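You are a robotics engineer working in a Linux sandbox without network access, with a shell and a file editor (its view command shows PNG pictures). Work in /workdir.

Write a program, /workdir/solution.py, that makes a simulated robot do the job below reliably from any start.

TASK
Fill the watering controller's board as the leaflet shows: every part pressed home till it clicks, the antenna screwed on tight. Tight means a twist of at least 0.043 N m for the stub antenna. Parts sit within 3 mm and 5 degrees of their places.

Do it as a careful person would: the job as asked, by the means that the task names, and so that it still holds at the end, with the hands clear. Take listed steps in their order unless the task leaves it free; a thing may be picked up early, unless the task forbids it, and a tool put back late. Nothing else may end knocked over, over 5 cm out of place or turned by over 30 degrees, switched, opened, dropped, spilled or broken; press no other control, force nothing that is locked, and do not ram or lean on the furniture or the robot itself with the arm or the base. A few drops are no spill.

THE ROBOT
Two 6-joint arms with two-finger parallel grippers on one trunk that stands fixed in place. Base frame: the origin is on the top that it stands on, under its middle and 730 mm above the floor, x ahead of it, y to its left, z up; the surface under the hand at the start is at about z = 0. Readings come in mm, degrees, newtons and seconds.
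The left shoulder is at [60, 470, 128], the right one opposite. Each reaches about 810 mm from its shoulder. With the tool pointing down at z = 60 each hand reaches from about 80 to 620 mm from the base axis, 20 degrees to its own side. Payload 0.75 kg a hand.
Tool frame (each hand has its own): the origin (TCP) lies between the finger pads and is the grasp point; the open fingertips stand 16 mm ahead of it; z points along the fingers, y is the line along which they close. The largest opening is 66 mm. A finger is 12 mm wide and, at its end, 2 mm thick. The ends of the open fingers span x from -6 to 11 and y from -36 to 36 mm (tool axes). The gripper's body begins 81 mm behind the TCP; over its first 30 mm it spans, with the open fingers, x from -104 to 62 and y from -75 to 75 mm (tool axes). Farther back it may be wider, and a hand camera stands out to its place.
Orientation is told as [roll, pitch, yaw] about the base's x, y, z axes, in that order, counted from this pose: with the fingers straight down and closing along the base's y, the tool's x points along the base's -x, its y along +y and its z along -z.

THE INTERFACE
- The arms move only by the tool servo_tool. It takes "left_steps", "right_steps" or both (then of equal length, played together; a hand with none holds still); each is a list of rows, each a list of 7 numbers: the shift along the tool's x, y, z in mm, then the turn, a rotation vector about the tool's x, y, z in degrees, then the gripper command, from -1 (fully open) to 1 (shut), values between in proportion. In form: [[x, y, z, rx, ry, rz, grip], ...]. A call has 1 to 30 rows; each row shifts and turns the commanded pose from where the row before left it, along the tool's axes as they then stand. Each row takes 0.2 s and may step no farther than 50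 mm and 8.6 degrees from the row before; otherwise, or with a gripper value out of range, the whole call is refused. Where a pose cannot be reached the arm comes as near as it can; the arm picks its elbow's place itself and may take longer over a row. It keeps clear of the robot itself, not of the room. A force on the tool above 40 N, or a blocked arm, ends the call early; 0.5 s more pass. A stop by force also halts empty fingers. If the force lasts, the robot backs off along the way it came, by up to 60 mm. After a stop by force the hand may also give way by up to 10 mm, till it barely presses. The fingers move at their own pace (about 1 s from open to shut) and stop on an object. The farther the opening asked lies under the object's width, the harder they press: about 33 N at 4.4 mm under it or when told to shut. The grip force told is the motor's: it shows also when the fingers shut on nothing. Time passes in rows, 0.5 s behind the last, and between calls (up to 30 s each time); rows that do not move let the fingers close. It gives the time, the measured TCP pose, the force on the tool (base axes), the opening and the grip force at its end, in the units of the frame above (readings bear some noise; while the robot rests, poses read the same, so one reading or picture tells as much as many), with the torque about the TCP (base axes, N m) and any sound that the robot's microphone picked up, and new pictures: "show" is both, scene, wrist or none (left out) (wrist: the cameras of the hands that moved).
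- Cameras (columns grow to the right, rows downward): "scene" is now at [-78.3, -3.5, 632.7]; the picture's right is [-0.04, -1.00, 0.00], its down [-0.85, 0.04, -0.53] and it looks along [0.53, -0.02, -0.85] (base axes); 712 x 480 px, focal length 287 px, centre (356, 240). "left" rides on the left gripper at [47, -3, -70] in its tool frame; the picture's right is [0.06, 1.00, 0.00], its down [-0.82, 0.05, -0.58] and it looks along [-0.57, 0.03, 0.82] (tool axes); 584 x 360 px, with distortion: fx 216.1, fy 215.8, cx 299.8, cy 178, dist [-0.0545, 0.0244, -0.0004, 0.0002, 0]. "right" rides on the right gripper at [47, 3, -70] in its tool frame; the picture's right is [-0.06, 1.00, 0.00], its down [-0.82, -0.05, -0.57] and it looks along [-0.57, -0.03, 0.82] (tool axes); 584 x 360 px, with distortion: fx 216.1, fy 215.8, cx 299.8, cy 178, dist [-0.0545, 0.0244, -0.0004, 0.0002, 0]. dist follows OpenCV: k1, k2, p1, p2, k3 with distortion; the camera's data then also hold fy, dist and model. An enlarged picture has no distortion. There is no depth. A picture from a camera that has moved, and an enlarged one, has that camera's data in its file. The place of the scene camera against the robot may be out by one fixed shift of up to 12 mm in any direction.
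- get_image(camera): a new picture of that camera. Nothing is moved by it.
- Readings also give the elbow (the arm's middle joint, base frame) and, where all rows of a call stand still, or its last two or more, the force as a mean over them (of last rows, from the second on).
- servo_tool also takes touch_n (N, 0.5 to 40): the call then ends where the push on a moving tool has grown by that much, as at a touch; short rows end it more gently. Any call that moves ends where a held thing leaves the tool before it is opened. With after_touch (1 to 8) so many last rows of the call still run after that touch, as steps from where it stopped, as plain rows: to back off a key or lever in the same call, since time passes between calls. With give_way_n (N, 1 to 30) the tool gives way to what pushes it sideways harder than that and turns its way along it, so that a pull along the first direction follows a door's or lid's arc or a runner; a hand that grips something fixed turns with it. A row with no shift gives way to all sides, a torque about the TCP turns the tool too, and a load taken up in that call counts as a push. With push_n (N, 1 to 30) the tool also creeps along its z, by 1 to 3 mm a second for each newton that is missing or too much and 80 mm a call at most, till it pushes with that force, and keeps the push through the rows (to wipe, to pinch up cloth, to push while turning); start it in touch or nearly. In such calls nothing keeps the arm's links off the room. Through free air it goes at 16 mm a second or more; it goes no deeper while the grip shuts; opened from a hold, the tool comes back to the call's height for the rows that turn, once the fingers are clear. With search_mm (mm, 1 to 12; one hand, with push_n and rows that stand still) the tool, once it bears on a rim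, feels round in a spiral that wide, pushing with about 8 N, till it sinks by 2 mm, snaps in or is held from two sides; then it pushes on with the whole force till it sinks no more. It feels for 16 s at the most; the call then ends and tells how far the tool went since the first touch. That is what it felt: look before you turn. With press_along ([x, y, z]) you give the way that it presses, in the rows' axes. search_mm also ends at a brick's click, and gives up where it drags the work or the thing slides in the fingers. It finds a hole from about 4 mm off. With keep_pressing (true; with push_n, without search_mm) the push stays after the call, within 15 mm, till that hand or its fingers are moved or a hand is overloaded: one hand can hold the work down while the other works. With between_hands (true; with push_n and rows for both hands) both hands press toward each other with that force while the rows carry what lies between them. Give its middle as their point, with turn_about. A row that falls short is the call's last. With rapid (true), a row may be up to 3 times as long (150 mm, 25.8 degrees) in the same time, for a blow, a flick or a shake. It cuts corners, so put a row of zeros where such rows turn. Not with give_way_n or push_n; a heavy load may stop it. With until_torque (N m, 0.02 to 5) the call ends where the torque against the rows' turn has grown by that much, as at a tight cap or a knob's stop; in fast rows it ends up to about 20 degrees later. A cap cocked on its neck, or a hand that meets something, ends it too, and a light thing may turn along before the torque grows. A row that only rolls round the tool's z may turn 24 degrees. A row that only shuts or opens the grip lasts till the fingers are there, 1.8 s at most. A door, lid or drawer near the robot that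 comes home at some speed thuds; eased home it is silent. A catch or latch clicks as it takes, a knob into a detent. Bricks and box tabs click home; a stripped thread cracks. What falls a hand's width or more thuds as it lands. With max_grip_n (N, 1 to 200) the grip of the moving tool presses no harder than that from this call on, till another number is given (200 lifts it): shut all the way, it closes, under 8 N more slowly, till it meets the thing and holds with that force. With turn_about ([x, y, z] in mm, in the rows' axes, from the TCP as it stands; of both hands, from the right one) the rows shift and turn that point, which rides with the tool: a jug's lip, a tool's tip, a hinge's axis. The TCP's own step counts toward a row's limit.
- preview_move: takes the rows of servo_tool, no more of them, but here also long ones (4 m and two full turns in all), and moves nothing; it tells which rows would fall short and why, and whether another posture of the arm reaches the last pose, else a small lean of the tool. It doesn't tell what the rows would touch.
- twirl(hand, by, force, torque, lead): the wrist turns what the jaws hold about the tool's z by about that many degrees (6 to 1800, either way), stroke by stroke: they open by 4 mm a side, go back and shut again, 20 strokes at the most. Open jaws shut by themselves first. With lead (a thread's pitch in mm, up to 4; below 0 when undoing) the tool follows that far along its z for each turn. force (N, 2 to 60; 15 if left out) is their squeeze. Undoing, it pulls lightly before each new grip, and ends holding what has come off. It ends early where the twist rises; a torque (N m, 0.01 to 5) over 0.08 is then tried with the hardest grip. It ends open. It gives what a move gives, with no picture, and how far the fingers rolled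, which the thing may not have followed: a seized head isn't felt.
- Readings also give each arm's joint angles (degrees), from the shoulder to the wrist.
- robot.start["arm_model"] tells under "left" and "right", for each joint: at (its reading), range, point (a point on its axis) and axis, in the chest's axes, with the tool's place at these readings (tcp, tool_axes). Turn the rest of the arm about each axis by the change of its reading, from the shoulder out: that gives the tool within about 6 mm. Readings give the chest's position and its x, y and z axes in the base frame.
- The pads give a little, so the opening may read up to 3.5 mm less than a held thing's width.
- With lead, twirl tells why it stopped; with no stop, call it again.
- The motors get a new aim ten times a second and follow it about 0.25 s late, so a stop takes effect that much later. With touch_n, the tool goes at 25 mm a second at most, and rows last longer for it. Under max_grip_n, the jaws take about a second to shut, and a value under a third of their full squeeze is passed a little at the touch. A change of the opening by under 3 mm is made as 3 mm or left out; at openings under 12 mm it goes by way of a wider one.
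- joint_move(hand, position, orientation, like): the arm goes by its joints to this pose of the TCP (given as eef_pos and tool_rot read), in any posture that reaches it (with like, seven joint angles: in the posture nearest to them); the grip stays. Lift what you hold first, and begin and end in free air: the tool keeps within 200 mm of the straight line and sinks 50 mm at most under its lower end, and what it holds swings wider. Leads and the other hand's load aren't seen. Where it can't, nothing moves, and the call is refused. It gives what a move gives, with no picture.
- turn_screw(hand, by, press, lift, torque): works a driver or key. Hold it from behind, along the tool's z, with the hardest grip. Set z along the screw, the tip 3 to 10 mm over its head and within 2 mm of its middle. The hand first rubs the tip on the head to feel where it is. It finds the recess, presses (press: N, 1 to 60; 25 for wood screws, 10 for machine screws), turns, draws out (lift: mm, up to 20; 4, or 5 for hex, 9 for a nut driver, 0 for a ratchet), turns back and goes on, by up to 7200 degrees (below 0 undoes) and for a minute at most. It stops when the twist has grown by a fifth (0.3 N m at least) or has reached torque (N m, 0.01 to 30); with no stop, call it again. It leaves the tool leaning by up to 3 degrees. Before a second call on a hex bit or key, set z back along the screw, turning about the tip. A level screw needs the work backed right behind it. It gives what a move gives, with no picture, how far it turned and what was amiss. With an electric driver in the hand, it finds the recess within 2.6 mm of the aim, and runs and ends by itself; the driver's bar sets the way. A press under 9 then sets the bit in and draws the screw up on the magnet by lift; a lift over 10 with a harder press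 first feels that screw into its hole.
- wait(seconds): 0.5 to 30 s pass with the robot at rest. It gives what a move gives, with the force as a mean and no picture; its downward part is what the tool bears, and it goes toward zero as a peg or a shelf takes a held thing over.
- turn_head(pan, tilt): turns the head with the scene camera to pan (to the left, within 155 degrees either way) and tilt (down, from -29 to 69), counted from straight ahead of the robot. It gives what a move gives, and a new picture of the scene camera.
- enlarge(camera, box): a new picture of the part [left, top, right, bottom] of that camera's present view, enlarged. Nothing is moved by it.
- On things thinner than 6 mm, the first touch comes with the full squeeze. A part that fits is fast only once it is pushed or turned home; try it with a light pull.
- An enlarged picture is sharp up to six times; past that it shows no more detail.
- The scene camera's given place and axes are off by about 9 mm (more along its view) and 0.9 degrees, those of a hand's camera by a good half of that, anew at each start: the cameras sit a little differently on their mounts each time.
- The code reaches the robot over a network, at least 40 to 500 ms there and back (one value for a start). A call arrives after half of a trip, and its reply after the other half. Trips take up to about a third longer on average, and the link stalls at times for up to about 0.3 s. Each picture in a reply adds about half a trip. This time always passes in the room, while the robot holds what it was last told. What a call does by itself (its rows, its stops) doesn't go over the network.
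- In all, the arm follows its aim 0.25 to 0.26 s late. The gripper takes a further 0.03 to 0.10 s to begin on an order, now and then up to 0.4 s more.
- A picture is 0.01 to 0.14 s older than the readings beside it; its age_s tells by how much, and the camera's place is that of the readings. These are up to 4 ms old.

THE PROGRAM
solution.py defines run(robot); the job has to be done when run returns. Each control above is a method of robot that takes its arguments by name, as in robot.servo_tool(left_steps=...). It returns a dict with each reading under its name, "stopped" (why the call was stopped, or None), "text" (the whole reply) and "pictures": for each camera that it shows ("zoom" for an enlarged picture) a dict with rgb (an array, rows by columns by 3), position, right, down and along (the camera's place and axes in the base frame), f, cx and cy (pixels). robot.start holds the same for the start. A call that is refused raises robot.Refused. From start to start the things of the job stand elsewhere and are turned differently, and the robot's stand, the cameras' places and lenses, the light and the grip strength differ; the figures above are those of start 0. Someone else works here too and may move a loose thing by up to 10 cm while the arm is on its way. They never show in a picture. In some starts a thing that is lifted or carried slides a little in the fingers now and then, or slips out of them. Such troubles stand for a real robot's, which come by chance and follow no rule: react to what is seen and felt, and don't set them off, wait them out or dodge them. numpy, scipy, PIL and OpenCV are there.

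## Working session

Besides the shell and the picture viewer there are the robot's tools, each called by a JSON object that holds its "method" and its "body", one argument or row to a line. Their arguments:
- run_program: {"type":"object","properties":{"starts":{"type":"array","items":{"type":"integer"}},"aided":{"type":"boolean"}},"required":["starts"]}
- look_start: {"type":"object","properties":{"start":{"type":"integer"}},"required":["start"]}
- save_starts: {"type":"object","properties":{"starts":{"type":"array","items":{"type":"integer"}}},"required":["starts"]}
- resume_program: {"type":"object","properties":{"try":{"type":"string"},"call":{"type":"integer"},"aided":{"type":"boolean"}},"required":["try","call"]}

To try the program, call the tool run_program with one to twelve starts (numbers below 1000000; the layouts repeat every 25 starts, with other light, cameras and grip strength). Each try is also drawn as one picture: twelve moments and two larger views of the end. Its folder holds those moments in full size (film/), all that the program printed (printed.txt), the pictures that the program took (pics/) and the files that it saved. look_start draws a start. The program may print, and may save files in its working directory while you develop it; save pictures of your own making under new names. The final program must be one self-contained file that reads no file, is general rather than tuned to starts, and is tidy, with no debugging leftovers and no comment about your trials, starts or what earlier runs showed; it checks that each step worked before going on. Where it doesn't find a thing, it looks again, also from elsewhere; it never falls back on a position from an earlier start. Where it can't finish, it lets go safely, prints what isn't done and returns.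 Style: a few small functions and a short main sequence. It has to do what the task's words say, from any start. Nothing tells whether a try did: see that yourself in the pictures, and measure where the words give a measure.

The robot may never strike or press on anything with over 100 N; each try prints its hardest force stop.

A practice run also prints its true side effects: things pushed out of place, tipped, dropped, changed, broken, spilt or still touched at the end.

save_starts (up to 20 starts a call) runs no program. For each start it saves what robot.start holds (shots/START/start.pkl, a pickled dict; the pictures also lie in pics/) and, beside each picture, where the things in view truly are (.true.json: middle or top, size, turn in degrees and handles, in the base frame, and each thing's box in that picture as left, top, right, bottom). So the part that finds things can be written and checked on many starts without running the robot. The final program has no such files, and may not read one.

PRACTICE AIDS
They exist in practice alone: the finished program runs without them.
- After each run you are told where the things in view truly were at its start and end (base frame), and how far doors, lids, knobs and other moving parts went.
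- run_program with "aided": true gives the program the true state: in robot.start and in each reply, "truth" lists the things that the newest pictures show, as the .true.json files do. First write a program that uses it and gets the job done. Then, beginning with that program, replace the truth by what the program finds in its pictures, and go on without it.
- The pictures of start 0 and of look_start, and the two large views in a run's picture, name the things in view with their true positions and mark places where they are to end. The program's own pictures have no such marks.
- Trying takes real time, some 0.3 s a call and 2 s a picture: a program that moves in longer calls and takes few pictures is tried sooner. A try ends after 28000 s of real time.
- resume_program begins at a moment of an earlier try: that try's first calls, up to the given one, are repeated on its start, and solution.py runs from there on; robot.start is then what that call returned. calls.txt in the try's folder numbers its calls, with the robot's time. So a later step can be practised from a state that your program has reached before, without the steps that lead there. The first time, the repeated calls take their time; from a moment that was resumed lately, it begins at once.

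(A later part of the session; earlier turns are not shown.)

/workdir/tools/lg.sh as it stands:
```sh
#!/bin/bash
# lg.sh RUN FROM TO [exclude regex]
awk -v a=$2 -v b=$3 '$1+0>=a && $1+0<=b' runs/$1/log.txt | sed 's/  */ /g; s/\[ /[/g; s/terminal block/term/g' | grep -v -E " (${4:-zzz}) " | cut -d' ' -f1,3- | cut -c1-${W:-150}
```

```bash
cd /workdir; tools/lg.sh 019_start44 175 204 "step|at part|gripped|found|seat"; for x in "36 78 86" "39 175 183" "41 152 160" "35 211 219" "35 504 512"; do set -- $x; echo "-- $1"; grep -E "^($(seq -s'|' $(($2-22)) $3)) " runs/019_start$1/log.txt | grep " plan " | tail -1 | cut -c1-120; tools/lg.sh 019_start$1 $2 $3 "step|at part|gripped|found|seat|held"; done
```

```text
178 held 0.85 [0.1 -0.2 0.1 0.7 0.6 -0.4] gap 18.80 #34
180 held 0.76 [0.3 -0.2 -0.3 1.1 0.5 0.3] gap 18.80 #35
182 held 0.89 [3.9 0.1 2.2 -0.3 11.8 0.1] gap 18.80 #37
182 TROUBLE the way leads out of reach
186 held 0.90 [-1.1 -0. 1.8 -0. 0.2 -0. ] gap 18.80 #39
188 put [0.5 0.6 -0.6 -0. -0.1 0.3] [0.8 1.3 5.5]
191 ===== term [-112. 72.] [362.2 -211.3 17.4]
191 plan right 81 20.00 lean 39.83 50.00 to [347.9 92.8 24. ] 0.00 cost 10.84
194 sight term 0.90 774.36 moved [-0.1 -0.1 -0.2] 0.82 tilt 89.35 drop -0.25 #40
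194 plan right 81 20.00 lean 39.35 50.00 to [347.9 92.8 24. ] 0.00 cost 8.74
200 held 0.85 [-0.4 -0.1 -0.7 0.2 0.1 -0.1] gap 18.80 #41
203 held 0.87 [0. -0.2 -0.3 0.5 -0.3 0.3] gap 18.80 #42
203 TROUBLE the term has turned in the fingers
-- 36
66 125s plan left 76 20.00 lean 50.02 40.00 to [354.5  83.8  24. ] 0.00 cost 3.62
80 peck [0. 0.] [-0.6 0.4 6. -0.1 0.3 -0.3] [-0.8 3.9 8. ]
81 push [-0.5 0.3 6. ] [-2.2 3.2 18.8]
82 push [-0.5 0. 5.9] [2. -4. 22.2]
83 push [-0.5 -0.1 5.8] [1.1 -1.4 24.1]
84 push [-0.5 -0.2 5.8] [0.4 1. 28.3]
85 push [-0.6 -0.2 5.7] [1.6 -0.1 32. ]
86 push [-0.6 -0.3 5.6] [3.4 -3. 35.7]
86 TROUBLE the term did not click
-- 39
153 277s plan left 76 20.00 lean 49.78 40.00 to [398.  -61.9  24. ] 0.00 cost 3.70
175 push [-1.1 -0.1 5.5] [-6. 9.2 12.5]
176 push [-1. -0.1 5.4] [-1. 0.1 17.4]
177 push [-1.1 -0.2 5.3] [2.6 -9.1 23.1]
178 push [-1.2 -0.2 5.3] [-2.2 5.2 24.4]
179 push [-1.2 -0.3 5.1] [-0.1 -2.9 29.8]
180 push [-1.4 -0.3 5.1] [1.3 -2. 31.6]
181 reply servo_tool stopped in row 2 (left hand): the force on the tool passed its limit at 40 N (the readings are from after the stop); the commande
181 push [-1. -0.8 4.8] [3.4 -9.1 2.6]
182 push [-0.5 -0.1 4.8] [-4.9 13.1 0.9]
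183 TROUBLE the term did not click
-- 41
137 262s plan right 76 20.00 lean 50.11 40.00 to [347.6  11.3  24. ] 0.00 cost 4.11
152 push [1. -0.4 5.6] [-1.9 2.1 16.9]
153 push [1.1 -0.3 5.5] [-0.8 4. 20.4]
154 push [1. -0.4 5.4] [-4.4 -11.9 21.1]
155 push [1.1 -0.4 5.3] [-2.7 -7.9 24.5]
156 push [1.2 -0.4 5.2] [2.8 7.2 30.4]
157 reply servo_tool stopped in row 2 (right hand): the force on the tool passed its limit at 40 N (the readings are from after the stop); the command
157 push [-0.2 -0.9 4.6] [-3.6 -9.4 -1.1]
158 push [-0. -0.7 4.5] [-0.8 1.4 5. ]
159 push [0.1 -0.7 4.5] [3.1 6.8 9.5]
160 TROUBLE the term did not click
-- 35
197 380s plan left 150 20.00 lean 40.18 50.00 to [401.  111.9  24. ] 0.00 cost 6.05
211 peck [0. 0.] [0. -1.9 1.8 0.3 0.5 0.3] [4.8 -3.9 6.3]
212 push [0.1 -1.9 1.2] [5.8 -1. 8.8]
213 push [0.1 -2. 1.2] [5.4 -4.8 12.7]
214 push [-0. -2. 1.] [6.7 -4.2 17.4]
215 push [0. -1.9 0.7] [7.7 -2.9 18.6]
216 push [-0. -1.9 0.4] [6.7 -6.3 26.1]
217 push [-0.1 -1.9 -0.2] [8.7 -5.2 29.2]
218 push [-0.2 -1.4 -1.7] [10.3 -7.5 31.3]
219 push [-0.3 -0.7 -3.2] [11.8 -8.4 36.3]
219 TROUBLE the term did not click
-- 35
491 1023s plan right 155 26.00 lean 50.40 40.00 to [398.3 -18.9  24. ] 0.00 cost 4.02
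504 peck [0. 0.] [0.5 -0.9 6.3 -0.1 -0.2 -0. ] [1.1 2.6 5.1]
505 push [0.6 -1.1 6.3] [-2. 1.1 14.1]
506 push [0.6 -1.1 6.2] [1. 4.2 18.1]
507 push [0.7 -1.2 6.2] [-0.9 -1.8 20.4]
508 push [0.6 -1.2 6.2] [-2.1 -5.5 22.4]
509 push [0.6 -1.3 6.1] [1.9 2.2 26.3]
510 push [0.5 -1.3 6. ] [2.1 3.9 31.9]
511 push [0.6 -1.5 5.7] [1.7 -1. 32.8]
512 push [0.5 -1.8 5.1] [4.4 1.2 35.9]
512 TROUBLE the fuse did not click
```

```bash
cd /workdir; cat > tools/ins.py <<'EOF'
import re,sys,glob
# per insertion: kind, hand, lean, pecks (x y z), last push before snap
for run in sys.argv[2:]:
  for f in sorted(glob.glob(f'/workdir/runs/{run}/log.txt')):
    name=plan=None; pecks=[]; pushes=[]
    for l in open(f):
        l=re.sub(r'\s+',' ',l.replace('[',' ').replace(']',' ')); w=l.split()
        if len(w)<3: continue
        if w[2]=='=====': name=w[3]; pecks=[]; pushes=[]
        if w[2]=='plan': plan=f'{w[3][0]}{w[4]} {float(w[8]):.0f}'
        if w[2]=='peck': pecks.append(' '.join(w[5:8]))
        if w[2]=='push': pushes.append(w[3:9])
        if (w[2]=='home' or w[2]=='TROUBLE' and pecks) and re.match(sys.argv[1],name):
            print(f.split('start')[-1][:3].strip('/l'),w[0],name[:5],plan,'|'.join(pecks),'=>',('H '+' '.join(w[3:6])+f' F{pushes[-1][5]}') if w[2]=='home' else 'FAIL'); pecks=[]
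EOF
python tools/ins.py 'term|fuse' '019_*'
```

```text
32 87 termi l76 40 0.4 0.6 4.3 => H 0.3 0.4 1.3 F18.7
32 117 termi l81 50 -1.5 -0. 8.3|0.1 0.2 4.9 => H 0.3 -0.2 0.7 F18.4
32 141 termi r81 50 -0.3 -0. 3.9 => H -0.1 -0.2 0.6 F13.6
32 180 termi r39 50 0. 0.4 5.6 => H -0.4 0.4 0.1 F17.3
32 216 fuse r337 40 0.6 -0.3 4.8 => H 0.8 -0.4 -0.4 F13.5
35 119 termi l186 40 1. 0.7 6.9|0.6 1.4 7.|1.9 0.6 7.7|0.4 0.6 6.7|0.8 2.3 7.1|0.5 0.3 6.9 => FAIL
35 171 termi l76 40 -1.1 -0.3 7.4|-0. -2. 3. => H -0.2 -0. -0.4 F21.6
35 219 termi l150 50 0. -1.9 1.8 => FAIL
35 320 termi l76 40 -0.5 -0.3 6.3|-0.6 -0.7 6.8|0.2 -0.4 6.5|-0.7 -1.1 6.9|-0.7 -0.4 6.7|-0.8 -0.5 6.3 => FAIL
35 349 termi l169 0 -0.1 -0. 4.8 => H -0. 0.1 0.2 F19.4
35 393 termi l59 0 0. -0. 4.9 => H 0.3 0.2 -0.1 F21.2
35 469 termi r76 40 -0.2 0.2 1.7 => H -0. 0.1 0.4 F18.6
35 512 fuse r155 40 0.5 -0.9 6.3 => FAIL
35 539 fuse r47 0 -0.2 0.2 7. => H -0.3 0.2 -0.3 F14.1
36 86 termi l76 40 -0.6 0.4 6. => FAIL
36 118 termi r191 50 -0.4 -0.1 5.4 => H -0.2 0.1 0.9 F20.
36 157 termi l76 40 0.4 0.3 5.8 => H 0.5 -0.1 0.7 F15.1
36 202 termi r150 50 2.1 -0.3 8.2|-0.2 -0.4 4. => H -0.1 -0.9 0.2 F14.3
36 233 termi l63 10 -1.1 -1.4 7.9|0.1 0.2 4.6 => H 0.1 -0.2 0.8 F14.
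36 273 fuse r155 40 -0.2 0.2 5.6 => H -0. 0. 0.3 F15.
39 105 termi l186 40 2.8 1.6 8.8|0.4 0.2 7.2|1.2 0.6 7.7|-0.4 -0.2 4.7 => H 0.2 -0.2 0.6 F18.4
39 130 termi r151 50 -0.6 -0.5 1.8 => H -0.4 0.2 -0.1 F22.2
39 183 termi l76 40 -1. -0.9 7.5|-0. 1. 5.8 => FAIL
39 223 termi r81 50 0.9 0. 7.4|-0.2 0.4 1.7 => H -0.3 0.5 0.6 F18.6
39 266 termi l185 40 -0.2 -0.1 5. => H 0.4 -0.2 0.8 F20.8
41 72 termi l81 50 0.1 0. 5.6 => H 0.1 0. 1.2 F17.1
41 114 termi l76 40 0.5 -2.3 2.2 => H 0.1 -0.6 -0.8 F28.9
41 160 termi r76 40 0.6 -0. 5.8 => FAIL
41 188 termi r41 50 0.1 0.6 4. => H 0.2 0.4 -0.6 F14.7
41 212 termi r59 0 -0.2 0. 5.1 => H 0.3 0.2 0.4 F19.9
41 270 fuse r47 0 0.3 -0.1 7.7|1.6 -1.3 9.|2.3 -0.8 9.4|0.2 0. 5.7 => H 0.3 -0.2 0.3 F9.9
44 145 termi l59 0 -0. -0.5 6.7|-0.5 -0.4 7.|-0.5 -0.1 6.9|-1.3 0.2 8.|-0. 0.5 7.5|-0.8 -1.2 7.8 => FAIL
44 267 termi l76 40 -1.4 -1. 7.7|-2.2 -0.3 8.4|-0. -1.2 8.1|-1.8 -0.7 8.8|-0.9 0.2 7.|-2.9 -1.6 8.8 => FAIL
```

```bash
cd /workdir && ls && wc -l src/*.py && cat src/a_geom.py src/b_shapes.py
```

```text
exp
pics
runs
shots
solution.py
src
start0
tmp
tools
truth_all.txt
  166 src/a_geom.py
  141 src/b_shapes.py
  279 src/c_vision.py
   94 src/d_kine.py
  214 src/e_robot.py
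  105 src/f_calibrate.py
  143 src/g_search.py
  173 src/h_plan.py
  119 src/i_bench.py
  193 src/j_work.py
  207 src/k_seat.py
 1834 total
"""Fill the watering controller's board in the leaflet's order.

Every thing is described by a few convex solids. Pictures are fitted to these shapes,
which gives each pose against the camera; grips and moves are planned on the same
shapes. Lengths are in mm, poses are 4 x 4 matrices, and a_b is the pose of b in a.
"""
import contextlib
import functools
import itertools
import re
from dataclasses import dataclass, field

import cv2
import numpy as np
from numpy.linalg import inv, norm
from scipy.optimize import least_squares
from scipy.spatial import ConvexHull
from scipy.spatial.transform import Rotation


# ---------------------------------------------------------------- poses

UP = np.array([0, 0, 1.0])


def pose(at=(0, 0, 0), turn=np.eye(3)):
    T = np.eye(4)
    T[:3, :3], T[:3, 3] = turn, at
    return T


def rot(vector):
    """Rotation matrix of a rotation vector in degrees."""
    return cv2.Rodrigues(np.radians(np.array(vector, float)))[0]


def rotvec(R):
    return Rotation.from_matrix(R[:3, :3]).as_rotvec(degrees=True)


def apply(T, points):
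    return np.asarray(points, float) @ T[:3, :3].T + T[:3, 3]


def shifted(T, by):
    return pose(T[:3, 3] + by, T[:3, :3])


def offset(A, B):
    """The shift and the turn that take pose B to pose A."""
    return np.r_[A[:3, 3] - B[:3, 3], rotvec(A[:3, :3] @ B[:3, :3].T)]


def nudged(T, by):
    return pose(T[:3, 3] + by[:3], rot(by[3:]) @ T[:3, :3])


def apart(A, B):
    """Distance and angle between two poses."""
    return norm(offset(A, B).reshape(2, 3), axis=1)


def unit(v):
    return v / np.maximum(norm(v, axis=-1, keepdims=True), 1e-9)


def turn_onto(a, b):
    """The smallest rotation that takes direction a to direction b."""
    axis = np.cross(a, b)
    angle = np.degrees(np.arctan2(norm(axis), np.dot(a, b)))
    return rot(angle * (unit(axis) if norm(axis) > 1e-6 else np.array([1.0, 0, 0])))


def squared(T):
    """The pose of a round thing with its x axis level, as its turn about its own axis is of no account."""
    across = unit(np.cross(UP, T[:3, 2]) if abs(T[2, 2]) < 0.98 else np.cross([0, 1, 0], T[:3, 2]))
    return pose(T[:3, 3], np.c_[across, np.cross(T[:3, 2], across), T[:3, 2]])


def sigmoid(x):
    return 0.5 + 0.5 * np.tanh(0.5 * x)


# ---------------------------------------------------------------- solids

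class Solid:
    """The convex hull of some corners, in one colour. Marks along its edges serve the fits."""

    def __init__(self, corners, colour, marked=True):
        self.corners, self.colour, self.marked = np.array(corners, float), colour, marked
        hull = ConvexHull(self.corners)
        self.planes, face = np.unique(hull.equations.round(5) + 0.0, axis=0, return_inverse=True)
        edges = [(*np.delete(hull.simplices[i], k), face[i], face[j])
                 for i, near in enumerate(hull.neighbors) for k, j in enumerate(near)
                 if i < j and face[i] != face[j]]
        self.ends, sides = np.array(edges)[:, :2], np.array(edges)[:, 2:]
        self.sides = self.planes[sides, :3]
        self.middle = (self.corners.min(0) + self.corners.max(0)) / 2
        self.radius = norm(self.corners - self.middle, axis=1).max()

    def moved(self, T):
        other = object.__new__(Solid)
        other.__dict__.update(self.__dict__)
        normals = self.planes[:, :3] @ T[:3, :3].T
        other.planes = np.c_[normals, self.planes[:, 3] - normals @ T[:3, 3]]
        other.corners, other.middle = apply(T, self.corners), apply(T, self.middle)
        other.sides = self.sides @ T[:3, :3].T
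        return other

    def marks(self, spacing):
        """Points along the edges: the edge of each and the share of the way along it."""
        length = norm(self.corners[self.ends[:, 1]] - self.corners[self.ends[:, 0]], axis=1)
        count = np.maximum(np.round(length / spacing).astype(int), 1)
        edge = np.repeat(np.arange(len(count)), count)
        return edge, (np.arange(count.sum()) - (np.cumsum(count) - count)[edge] + 0.5) / count[edge]

    def along(self, edge, share):
        a, b = self.corners[self.ends[edge, 0]], self.corners[self.ends[edge, 1]]
        return a + (b - a) * share[:, None], b - a

    def distance(self, points):
        """Signed distance of points from the solid (a lower bound near its corners)."""
        return (points @ self.planes[:, :3].T + self.planes[:, 3]).max(-1)


def prism(outline, z0, z1, colour, marked=True):
    return Solid([(x, y, z) for z in (z0, z1) for x, y in outline], colour, marked)


def box(x, y, width, depth, z0, z1, colour, corner=0.0, marked=True):
    """A box around (x, y); its upright edges may be rounded with the radius `corner`."""
    outline = []
    for k, (sx, sy) in enumerate(((1, 1), (-1, 1), (-1, -1), (1, -1))):
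        for angle in np.radians(90 * k + np.array([0, 30, 60, 90] if corner else [0])):
            outline.append((x + sx * (width / 2 - corner) + corner * np.cos(angle),
                            y + sy * (depth / 2 - corner) + corner * np.sin(angle)))
    return prism(outline, z0, z1, colour, marked)


def disc(x, y, across, z0, z1, colour, marked=True):
    angles = np.radians(np.arange(0, 360, 15))
    radius = across / 2 * 1.005
    return prism(np.c_[x + radius * np.cos(angles), y + radius * np.sin(angles)], z0, z1, colour, marked)


def edge_points(solids, spacing):
    return np.vstack([s.along(*s.marks(spacing))[0] for s in solids] + [s.corners for s in solids])


def moved(solids, T):
    return [s.moved(T) for s in solids]


def cast(solids, eye, rays):
    """For unit rays from the eye: the solid that each meets first (or -1) and how far off."""
    first, depth = np.full(len(rays), -1), np.full(len(rays), np.inf)
    for k, s in enumerate(solids):
        to = s.middle - eye
        near = np.flatnonzero(rays @ to > np.sqrt(max(to @ to - s.radius ** 2, 0)) - 1e-6)
        if len(near):
            slope = s.planes[:, :3] @ rays[near].T + 1e-12
            reach = -(s.planes[:, :3] @ eye + s.planes[:, 3])[:, None] / slope
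            enter = np.where(slope < 0, reach, 0).max(0)
            hit = (enter < np.where(slope > 0, reach, np.inf).min(0)) & (enter < depth[near])
            first[near[hit]], depth[near[hit]] = k, enter[hit]
    return first, depth


# ---------------------------------------------------------------- the kit

# Tinted surfaces: hue, least strength, spread of hue.
HUES = {'red': (20, 0.5, 20), 'blue': (-102, 0.45, 25), 'indigo': (-80, 0.4, 38), 'green': (162, 0.4, 22),
        'purple': (-65, 0.25, 24), 'yellow': (75, 0.5, 14), 'teal': (-145, 0.35, 22), 'orange': (50, 0.65, 15),
        'pink': (-2, 0.3, 20), 'board': (180, 0.25, 30), 'brass': (65, 0.4, 20)}
# Grey surfaces: range of brightness, most tinge, and how well any tone may suit them in glare.
GREYS = {'black': (-9, -0.55, 0.55, 0), 'dark': (-9, -0.2, 0.45, 0), 'light': (-0.3, 9, 0.3, 0.1),
         'bright': (0.1, 9, 0.35, 0.3), 'grey': (-9, 9, 0.35, 0), 'gloss': (-9, -0.4, 0.3, 0.4),
         'steel': (-0.8, 9, 0.5, 0.5), 'screen': (-9, -0.4, 9, 0.5), 'any': (-9, 9, 9, 1)}
FINISHES = {'ribbed': 1, 'smooth': -1}  # grey surfaces told by their fine detail

BOARD_TOP, MAT_TOP = 24.0, 11.0
PLUG = 8.0  # height of a plug, which is also how deep it goes home
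DECK = 9.6  # top of a module's circuit board


def resting_poses(solids):
    """The poses in which a shape lies on level ground at z = 0, each with its tipping angle."""
    corners = np.vstack([s.corners for s in solids if np.ptp(s.corners, axis=0).min() > 0.5])
    weight = np.average([s.middle for s in solids], 0, [ConvexHull(s.corners).volume for s in solids])
    rests = []
    for plane in Solid(corners, 'any').planes:
        T = pose(-plane[3] * UP, turn_onto(plane[:3], -UP))
        points, centre = apply(T, corners), apply(T, weight)
        foot = points[points[:, 2] < 0.02, :2] - centre[:2]
        if np.linalg.svd(foot - foot.mean(0))[1][-1] > 0.5:
            margin = np.degrees(np.arctan2(-ConvexHull(foot).equations[:, 2].max(), centre[2]))
            if margin > 3:
                rests.append((T, margin))
    return sorted(rests, key=lambda rest: -rest[0][2, 2])


@dataclass
class Kind:
    """A kind of part. Its frame has z up from the plug's tip, and is the board's once seated."""
    solids: list
    holds: list  # the solids that may be gripped, first the one by which it is pressed home
    seats: list
    outline: tuple
    sockets: list
    colour: str
    depth: float = PLUG  # how far it goes down from where it meets its socket
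    sits: float = 0.0  # height over the board once it is home
    round: bool = False
    turns: tuple = (0,)  # the turns about its z in which it is the same to its socket
    upright: int = 50  # how far the hand may lean against it while pressing it home

    def __post_init__(self):
        self.handle, self.corners = self.holds[0], np.vstack([s.corners for s in self.solids])
        self.middle = (self.corners.min(0) + self.corners.max(0)) / 2
        self.radius = norm(self.corners - self.middle, axis=1).max()
        self.skin = edge_points(self.solids, 4)
        self.rests = resting_poses(self.solids)
        if self.round:
            self.rests = list({round(T[2, 2], 1): (squared(T), margin) for T, margin in self.rests}.values())


def module(size, colour, pins, seats, handle, *others):
    """A circuit board with a plug under each end; `pins` counts their columns, near end first."""
    plugs, sockets = [], []
    for side, count in zip((-1, 1), pins):
        offset, length = side * (max(size) / 2 - 5.5), count * 2.54 + 0.3
        x, y, w, d = (0, offset, length, 5.1) if size[1] > size[0] else (offset, 0, 5.1, length)
        plugs.append(box(x, y, w, d, 0, PLUG, 'black'))
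        sockets.append(box(x, y, w + 4.2, d + 4.2, 0, 8.2, 'black'))
    solids = [box(0, 0, *size, PLUG, DECK, colour, 1.5), handle, *others, *plugs]
    return Kind(solids, [handle, solids[0]], seats, np.add(size, 1.6), sockets, colour)


def block(body, plug, colour, socket, seats, outline, *others):
    """A plain body on one plug. It can also be taken lengthwise, by its top and its plug's tip."""
    handle, core = box(0, 0, *body, plug[2], 21, colour, 1.0), box(0, 0, *plug[:2], 0, 21, colour)
    return Kind([handle, box(0, 0, *plug[:2], 0, plug[2], colour), *others], [handle, core], seats, outline,
                [box(0, 0, plug[0] + 4.3, plug[1] + 4.3, 0, plug[2] + 0.2, socket)], colour, plug[2], turns=(0, 180))


def label(x, y, width, depth):
    return box(x, y, width, depth, DECK, DECK + 0.02, 'any', marked=False)


def lid(x, y, width, depth, top):
    return box(x, y, width, depth, top - 0.05, top + 0.02, 'bright', 1.2, marked=False)


COLUMNS = (-112, -68, -24, 20)
KNOB, SLEEVE = disc(0, 0, 18.2, 0, 16, 'ribbed'), disc(0, 0, 12.6, 13, 30, 'dark')
KINDS = {
    'terminal block': block((20, 12), (18, 9, 8), 'green', 'green', [(x, 72) for x in COLUMNS], (23.6, 14.6),
                            *(box(x, y, 3.5, 0.1, 10.6, 14.5, 'dark') for x in (-6, 0, 6) for y in (-6, 6)),
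                            *(disc(x, 0, 4.2, 21, 21.05, 'steel', False) for x in (-6, 0, 6))),
    'fuse': block((26, 12), (24, 10, 9), 'pink', 'black', [(64, 72)], (29.6, 15.6)),
    'relay': module((26, 46), 'red', (3, 6), [(x, 26) for x in COLUMNS],
                    box(0, 2, 15.5, 19, DECK, 23.6, 'indigo'), label(0, -19, 19, 5)),
    'wireless board': module((26, 48), 'gloss', (5, 2), [(108, 24)],
                             box(0, 4, 17, 22, DECK, 17.6, 'steel', 1.2), lid(0, 4, 17, 22, 17.6),
                             label(0, -20, 14, 5)),
    'power module': module((24, 42), 'yellow', (7, 4), [(64, 26)], box(0, 1, 16, 16, DECK, 22.6, 'black'),
                           disc(-5, 15, 7, DECK, 19.4, 'blue'), disc(5, 15, 7, DECK, 19.4, 'blue')),
    'soil board': module((22, 34), 'light', (2, 5), [(-17, -50)], box(0, 6, 10, 10, DECK, 18.6, 'blue'),
                         box(0, -5.4, 5, 5, DECK, 10.8, 'black')),
    'clock board': module((26, 38), 'blue', (5, 3), [(-60, -50)], disc(0, 4, 23, DECK, 15.1, 'black'),
                          disc(0, 4, 20, 15.1, 17.5, 'any'), label(0, -15, 21, 5)),
    'main controller': module((34, 60), 'purple', (7, 10), [(-108, -46)],
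                              box(0, 4, 20, 22, DECK, 17.6, 'steel', 1.2), lid(0, 4, 20, 22, 17.6),
                              box(0, 25, 9, 7.5, DECK, 12.8, 'grey', 1.2)),
    'alarm': module((32, 22), 'orange', (3, 2), [(104, -27)], disc(0, 2.5, 14.9, DECK, 18.4, 'screen'),
                    label(0, -7.5, 20, 4)),
    'display': module((46, 38), 'teal', (5, 9), [(36, -50)], box(0, 2.5, 40, 27, DECK, 16.2, 'screen')),
    'knob': Kind([KNOB, disc(0, 0, 18.2, 16, 16.02, 'grey', False), disc(0, 0, 12, 16, 16.04, 'smooth', False),
                  disc(0, 0, 18.2, -0.02, 0, 'grey', False), disc(0, 0, 6.5, -0.04, 0, 'dark')],
                 [KNOB], [(82, -68), (118, -68)], (17.6, 17.6),
                 [box(0, 0, 13, 13, 0, 6.5, 'light'), disc(0, 0, 5.8, 6.5, 16.7, 'light')], 'ribbed', 9.2, 7.5, True,
                 (0, 90, 180, 270), 20),
    'antenna': Kind([disc(0, 0, 15.8, 0, 13, 'brass'), SLEEVE, disc(0, 0, 8.6, 30, 62, 'dark')], [SLEEVE], [(108, 73)],
                    (15.6, 15.6), [disc(0, 0, 9.4, 0, 7, 'brass', False), disc(0, 0, 6.3, 7, 14, 'brass', False)],
                    'black', 7, 7, True, (0, 90, 180, 270), 0),
}


def board_solids():
    """The empty carrier board; its frame lies on the green face, x right and y away from the robot."""
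    solids = [box(0, 0, 270, 184, -1.6, 0, 'board', 4), box(0, 0, 286, 200, -11.6, -7.6, 'any', 10, False)]
    for kind in KINDS.values():
        w, d = kind.outline
        for x, y in kind.seats:
            solids += moved(kind.sockets, pose((x, y, 0)))
            for side in (-1, 1):
                solids += [box(x + side * w / 2, y, 0.02, d, 0, 0.01, 'line'),
                           box(x, y + side * d / 2, w, 0.02, 0, 0.01, 'line')]
    return solids


BOARD = board_solids()
MAT = [box(0, 0, 800, 320, -MAT_TOP, 0, 'any')]
HOLDER = [box(0, 0, 44, 44, 0, 4, 'dark', 3), box(0, 0, 33.5, 33.5, 4, 14, 'dark')]
IN_HOLDER = pose((0, 0, 4))
KINDS['holder'] = Kind(HOLDER + moved(KINDS['antenna'].solids, IN_HOLDER), HOLDER, [], (), [], 'dark')
KINDS['holder'].rests = KINDS['holder'].rests[:1]
```

```bash
cd /workdir && cat src/j_work.py
```

```text
# ---------------------------------------------------------------- making sure of a part

def go(bench, arm, T):
    """Bring a hand to a pose, the other arm being out of the way."""
    bench.park(keep=arm)
    if (apart(arm.tool, T) < (25, 15)).all():
        return arm.glide(T)
    arm.local = np.eye(4)
    if not np.isfinite(arm.joints(T)).all():
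        raise Trouble('the place is out of reach')
    arm.travel(arm.joints(T), bench.terrain(arm.part))


def visit(bench, point, eyes=()):
    """Bring a hand's camera over a point, on another side than those eyes; tells the arm."""
    terrain, options = bench.terrain(), []
    for arm, turn, lean in itertools.product(bench.arms, range(0, 360, 30), (0, 20, -20, 40, -40)):
        R = rot([0, 0, turn]) @ rot([0, lean, 0]) @ DOWN
        T = pose(point - R[:, 2] * 75, R)
        alike = max([unit((T @ arm.mount)[:3, 3] - point) @ unit(eye - point) for eye in eyes], default=0)
        options.append((arm.strain(T) + hand_cost(terrain, T, 50) + arm.parked + 10 * alike, arm, T))
    cost, arm, T = min(options, key=lambda option: option[0])
    if not np.isfinite(cost):
        raise Trouble('the place cannot be looked at')
    go(bench, arm, T)
    return arm


def find(bench, name):
    """A part of this kind, sought from the head and then, place by place, with a hand's camera."""
    places, eyes = [] if bench.lying(name) else bench.survey(name), []
    for point in places:
        if not bench.lying(name) and len(eyes) < 10 and not any(part.covers(point, 10) for part in bench.known):
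            with contextlib.suppress(Trouble):
                arm = visit(bench, point)
                eyes.append(arm.camera)
                bench.gather([arm.look(point, 300)], arm.camera, [point], any_poses, 0.6)
    if not bench.lying(name):
        bench.mistaken.clear()
        raise Trouble(f'no {name} is to be seen')
    return min(bench.lying(name), key=lambda part: (part.failures, not part.lifted, -part.middle[1]))


def twin(kind, T, like):
    """Of the poses in which a part looks as it does at T, the one most like another."""
    twins = [squared(T)] if kind.round else [T @ pose(turn=rot([0, 0, turn])) for turn in kind.turns]
    return min(twins, key=lambda P: apart(P, like)[1])


def sight(bench, arm, part):
    """Fit the part in the hand's picture, and tell whether that can be trusted."""
    kind, camera = part.kind, arm.camera
    view = arm.look(part.middle, 500).around(apply(inv(camera), part.middle), 90)
    ground = apply(part.pose, kind.corners)[:, 2].min()
    beside = moved(bench.fixtures, inv(camera))
    seen = Fit(np.eye(4), merit=-np.inf)
    for poses in ([shifted(part.pose, -ground * UP)] + lying_poses(kind), any_poses(kind)):
        if seen.score < 0.65:
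            again = search(view, camera, kind, part.middle, ground, poses, 14, arm.own_fingers(), beside, 6)
            seen = max(seen, again, key=lambda f: f.merit)
    found = Part(part.name, twin(kind, camera @ seen.pose, part.pose))
    agrees = norm(found.middle - part.middle) < 8 and (kind.round or apart(found.pose, part.pose)[1] < 20)
    drop = drop_to_rest(found, -UP, bench.terrain(parts=False))
    note('sight', part.name, seen.score, seen.merit, 'moved', found.middle - part.middle, apart(found.pose, part.pose)[1], 'tilt', tilt_of(found.pose), 'drop', drop, pic=(view, kind.solids, seen.pose))  #D
    if seen.score > 0.45:
        correction = pose(-UP * drop * (abs(drop) < 4))
        part.pose, arm.local = correction @ found.pose, correction @ arm.local
    return seen.score > (0.48 if agrees else 0.65)


def locate(bench, arm, part):
    """Make sure of the part's pose, from other sides if need be. One that isn't there is forgotten."""
    eyes, supposed = [], Part(part.name, part.pose)
    while not sight(bench, arm, part):
        eyes.append(arm.camera[:3, 3])
        if len(eyes) == 3:
            bench.forget(part)
            bench.mistaken.append(supposed)
            raise Trouble(f'the {part.name} is not where it was seen')
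        arm = visit(bench, part.middle, eyes)


def approach(bench, part, goals):
    """Bring a hand up to the part, till the look from there bears the planned move out."""
    planner, looked = Planner(bench.arms, bench.terrain(part), part, goals), None
    for _ in range(6):
        move = planner.first_move(lambda *way: -2 if way == looked else 3 * part.tried.count(way))
        if move is None:
            if looked:
                return None
            arm, looked = visit(bench, part.middle), 'from above'
        else:
            arm, ready = move.arm, part.pose @ move.grip.pose @ pose(-STANDOFF * UP)
            if looked and not arm.parked and (apart(arm.tool, ready) < (12, 12)).all():
                return move
            go(bench, arm, ready)
            looked = arm, move.grip
            part.tried.append(looked)
        locate(bench, arm, part)
    raise Trouble(f'no steady view of the {part.name}')


# ---------------------------------------------------------------- taking and leaving a part

def look_ahead(arm):
    return arm.look(apply(arm.tool, (0, 0, 35)), 420)


def see_held(arm, view):
    """Follow the part between the fingers, where it may have slid or turned."""
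    kind, hiding, prior = arm.part.kind, arm.own_fingers(), doubt(3, 8, arm.mount[1, :3], 1, 3)
    seen = fit(view, kind.solids, inv(arm.mount) @ arm.held, 14, prior, hiding)
    if seen.score < 0.68:
        patch = Patch(view, apply(inv(arm.mount) @ arm.held, kind.middle), kind.radius + 12)
        patch.hide(hiding)
        for turn in (0, -12, 12, -25, 25, -40, 40):
            guess = inv(arm.mount) @ pose(TIP, rot([0, turn, 0])) @ pose(-TIP) @ arm.held
            again = fit(view, kind.solids, patch.best_place(kind.solids, guess)[1], 14, prior, hiding)
            seen = again if again.score > seen.score + 0.03 else seen
    note('held', seen.score, offset(arm.mount @ seen.pose, arm.held), 'gap', arm.reading('finger_gap'), pic=(view, kind.solids, seen.pose, hiding))  #D
    if seen.score > 0.4:
        found = arm.mount @ seen.pose
        arm.held = pose(found[:3, 3], turn_onto(arm.held[:3, 2], found[:3, 2]) @ arm.held[:3, :3]) if kind.round else found


def take(arm, part, grip):
    """Grip the part and lift it."""
    T = part.pose @ grip.pose
    arm.set_gap(grip.width + SLACK)
    arm.glide(T @ pose(-13 * UP))
    arm.glide(T, 5)
    if norm(arm.miss(T)) > 1.6:
        arm.glide(T)
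    note('at part', arm.miss(T))  #D
    if norm(arm.miss(T)) > 3.5:
        raise Trouble(f'something is in the way to the {part.name}')
    held = inv(arm.tool) @ part.pose
    arm.set_gap(0)
    note('gripped', arm.reading('finger_gap'), grip.width, arm.miss(T))  #D
    if abs(arm.reading('finger_gap') + 1.3 - grip.width) > 3:
        raise Trouble(f'the fingers did not close well on the {part.name}')
    held[1, 3] = inv(grip.pose)[1, 3]
    arm.part, arm.held, part.lifted = part, held, True
    arm.glide(shifted(arm.tool, STANDOFF * UP), 13)
    see_held(arm, look_ahead(arm))


def let_go(arm):
    """Open the fingers a little and draw the hand back."""
    arm.relax()
    arm.part = None
    arm.set_gap(min(arm.reading('finger_gap') + SLACK + 1.3, 66))
    arm.glide(arm.tool @ pose(-STANDOFF * UP), 13)


def put_down(bench, arm, target):
    """Set the held part down on the bench."""
    go(bench, arm, shifted(target, 30 * UP) @ inv(arm.held))
    see_held(arm, look_ahead(arm))
    arm.glide(shifted(target, 8 * UP) @ inv(arm.held))
    arm.glide(shifted(target, -0.7 * UP) @ inv(arm.held), 4)
    note('put', offset(arm.tool @ arm.held, target), arm.reading('force'))  #D
    arm.part.pose = target
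    let_go(arm)


def put_aside(bench, arm):
    """Set the held part down wherever the hand can do so with the least risk."""
    terrain = bench.terrain(arm.part)

    def cost(place):
        T = place[0] @ inv(arm.held)
        return place[1] + max(arm.strain(T), arm.strain(shifted(T, STANDOFF * UP)), arm.strain(T @ pose(-STANDOFF * UP))) \
            + hand_cost(terrain, T, arm.reading('finger_gap'))

    place = min(resting_places(terrain, arm.part), key=cost)
    if not np.isfinite(cost(place)):
        raise Trouble(f'there is no room to put the {arm.part.name} down')
    put_down(bench, arm, place[0])


def make_room(bench, part):
    """Move the part's nearest neighbour out of the way."""
    others = [other for other in bench.loose if other is not part and other.name != 'antenna']
    other = min(others, key=lambda other: norm(other.middle - part.middle) + 30 * other.failures, default=None)
    if other and norm(other.middle - part.middle) < 90:
        other.failures += 1
        move = approach(bench, other, [place for place, risk in resting_places(bench.terrain(), other) if risk < 1.5])
        if move:
            take(move.arm, other, move.grip)
            put_down(bench, move.arm, move.target)
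```

```bash
cd /workdir && cat src/k_seat.py
```

```text
# ---------------------------------------------------------------- seating a part

TIGHT = 0.043  # N m
# Where to try a socket, one place after the other, against where it was seen.
PECKS = [(0, 0), (0, 0), (0.7, 0), (-0.7, 0), (0, 0.7), (0, -0.7)]


def see_seat(bench, arm):
    """Fit the held part and the board in one picture and correct the arm by it; tells whether that worked."""
    view = look_ahead(arm)
    see_held(arm, view)
    hiding = arm.own_fingers() + moved(arm.part.kind.solids, inv(arm.mount) @ arm.held)
    guess = inv(arm.camera) @ bench.board
    seen = fit(view, BOARD + bench.fitted, guess, 14, doubt(3, 1), hiding)
    if seen.score < 0.6:
        seen = max(seen, search_board(view, guess, hiding, 15, bench.fitted), key=lambda f: f.score)
    note('seat', seen.score, seen.marks, offset(arm.camera @ seen.pose, bench.board), pic=(view, BOARD + bench.fitted, seen.pose, hiding))  #D
    if seen.score < 0.5 or apart(arm.camera @ seen.pose, bench.board)[0] > 9:
        return False
    arm.local = bench.board @ inv(arm.camera @ seen.pose) @ arm.local
    return True


def misfit(bench, arm, seat):
    """Where the held part's foot is, against where it will be once it is home."""
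    return apply(inv(bench.board @ seat) @ arm.tool @ arm.held, (0, 0, 0))


def over(bench, arm, seat, at):
    """The hand's pose that has the held part at this offset from its seat."""
    return bench.board @ seat @ pose(at) @ inv(arm.held)


def line_up(bench, arm, seat):
    """Bring the held part close over its socket, by sight."""
    for _ in range(3):
        go(bench, arm, over(bench, arm, seat, (0, 0, 32)))
        if see_seat(bench, arm):
            if hand_cost(bench.terrain(arm.part), over(bench, arm, seat, (0, 0, 0)), arm.reading('finger_gap'), 0) > 99:
                raise Trouble(f'the {arm.part.name} has turned in the fingers')
            arm.glide(over(bench, arm, seat, (0, 0, arm.part.kind.depth + 9)), 8)
            if see_seat(bench, arm):
                return
        bench.see_board()
    raise Trouble('the seat is not clear to see')


def enter(bench, arm, seat):
    """Lower the held part into its socket; where it meets the rim, lift it and try close by."""
    depth = arm.part.kind.depth
    for peck in PECKS:
        for height in (depth + 5.5, depth + 2.5, depth - 4):
            arm.glide(over(bench, arm, seat, (*peck, height)), 3)
            note('  step', misfit(bench, arm, seat))  #D
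        if misfit(bench, arm, seat)[2] > depth - 2:
            arm.lead(arm.pushing(-3 * UP), arm.pushing(-6 * UP))
        note('peck', peck, offset(inv(bench.board @ seat) @ arm.tool @ arm.held, np.eye(4)), arm.reading('force'))  #D
        if misfit(bench, arm, seat)[2] < depth - 2:
            return
        arm.relax()
        arm.glide(over(bench, arm, seat, (*peck, depth + 9)), 5)
        if not see_seat(bench, arm):
            break
    raise Trouble(f'the {arm.part.name} does not go into its socket')


def press_home(bench, arm, seat):
    """Push straight down, harder step by step, till the part clicks."""
    arm.glide(over(bench, arm, seat, (0, 0, -1)), 3)
    push = arm.pushing(-4 * UP)
    for _ in range(9):
        note('push', misfit(bench, arm, seat), arm.reading('force'))  #D
        if arm.rig.latched or norm(arm.reading('force')) > 34 or norm(misfit(bench, arm, seat)[:2]) > 3.5:
            break
        with contextlib.suppress(Trouble):
            arm.lead(push)
    if not arm.rig.latched:
        raise Trouble(f'the {arm.part.name} did not click')
    note('home', offset(inv(bench.board @ seat) @ arm.tool @ arm.held, np.eye(4)))  #D


def feels_tight(arm):
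    """Turn on by small steps, till the twist at the wrist is twice running well over what is asked for."""
    twists = []
    for _ in range(8):
        arm.roll(3.5, 4)
        twists.append(np.dot(arm.reading('ft_torque'), -arm.tool[:3, 2]))
        note('twist', twists[-1], arm.reading('finger_gap'), arm.tool[:3, 3])  #D
        if len(twists) > 1 and min(twists[-2:]) > 2 * TIGHT:
            return True
    return False


def screw_on(bench, arm, seat):
    """Set the antenna on its thread, and turn it stroke by stroke till it is tight."""
    arm.glide(over(bench, arm, seat, (0, 0, -1)), 3)
    note('down', misfit(bench, arm, seat), arm.reading('force'))  #D
    for stroke in range(8):
        arm.roll(arm.room_to_roll(-1), 22)
        arm.set_gap(0)
        try:
            arm.roll(arm.room_to_roll(1) - 25, 11, until_torque=1.6 * TIGHT)
            note('stroke', misfit(bench, arm, seat), arm.reading('finger_gap'), arm.reading('force'))  #D
        except Trouble:
            note('stop', misfit(bench, arm, seat), arm.side * arm.q[5], arm.reading('finger_gap'), arm.reading('force'))  #D
            if feels_tight(arm):
                return
        if stroke == 0:
            arm.relax()
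        arm.set_gap(arm.reading('finger_gap') + 10)
    arm.part = None
    raise Failure('the antenna does not come tight')


def stays(bench, arm, part):
    """Look whether the part is on its seat now that the hand has left it; if not, note where it is."""
    view, hiding = arm.look(part.middle, 420), arm.own_fingers()
    board = fit(view, BOARD + bench.fitted, inv(arm.camera) @ bench.board, 14, doubt(3, 1), hiding)
    seat = board.pose @ inv(bench.board) @ part.pose
    seen = fit(view, part.kind.solids, seat, 10, doubt(3, 5), hiding + moved(BOARD_BULK + bench.fitted, board.pose))
    note('check', board.score, seen.score, offset(inv(seat) @ seen.pose, np.eye(4)), pic=(view, part.kind.solids, seen.pose, hiding))  #D
    if min(board.score, seen.score) > 0.6 and (apart(seen.pose, seat) > (3, 5 + 360 * part.kind.round)).any():
        part.pose = bench.board @ inv(board.pose) @ seen.pose
        return False
    return True


def recover(bench):
    """After a mishap: put down what is held, or note where it fell, and draw the hand back."""
    for arm in bench.arms:
        if arm.parked:
            continue
        try:
            if arm.part:
                arm.relax()
                arm.glide(shifted(arm.tool, 25 * UP), 8)
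                if arm.reading('finger_gap') > 0.5:
                    put_aside(bench, arm)
                    continue
                bench.fell_at = arm.tool[:3, 3]
                bench.forget(arm.part)
            let_go(arm)
        except Trouble as trouble:
            note('TROUBLE in recover', trouble)  #D


def advance(bench, part, place):
    """Take the part and seat it at that place, or put it down for a better grip."""
    kind = part.kind
    move = approach(bench, part, [bench.board @ pose((*place, kind.sits), rot([0, 0, turn])) for turn in kind.turns])
    if move is None:
        if all(other.failures for other in bench.lying(part.name)):
            make_room(bench, part)
        raise Trouble(f'there is no way to take the {part.name}')
    arm, seat = move.arm, inv(bench.board) @ move.target
    take(arm, part, move.grip)
    if not move.final:
        return put_down(bench, arm, move.target)
    arm.rig.sounds.clear()
    line_up(bench, arm, seat)
    enter(bench, arm, seat)
    (screw_on if part.name == 'antenna' else press_home)(bench, arm, seat)
    part.pose = bench.board @ seat
    with contextlib.suppress(Trouble):
        let_go(arm)
    if not stays(bench, arm, part):
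        raise Trouble(f'the {part.name} has not stayed on its seat')
    bench.loose.remove(part)
    bench.seated.append(Part(part.name, seat))


def fill(bench, name, place):
    """Get a part of this kind seated at that place of the board, over a few mishaps."""
    before, mishaps = len(bench.seated), []
    for _ in range(14):
        part = None
        try:
            part = find(bench, name)
            note('=====', name, place, part.middle)  #D
            advance(bench, part, place)
        except Trouble as trouble:
            note('TROUBLE', trouble)  #D
            mishaps.append(trouble)
            if part:
                part.failures += 1
            recover(bench)
        if len(bench.seated) > before:
            return
        if len(mishaps) == 5:
            raise mishaps[-1]
    raise Trouble(f'the {name} could not be seated')


def run(robot):
    bench = Bench(Rig(robot))
    jobs = [(name, place) for name, kind in KINDS.items() for place in kind.seats]
    try:
        bench.set_up()
        while jobs:
            fill(bench, *jobs[0])
            jobs.pop(0)
    except (Trouble, Failure) as trouble:
        print(f'Stopped, as {trouble}. Not fitted: {", ".join(name for name, _ in jobs)}.')
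    with contextlib.suppress(Trouble):
        bench.park()
```

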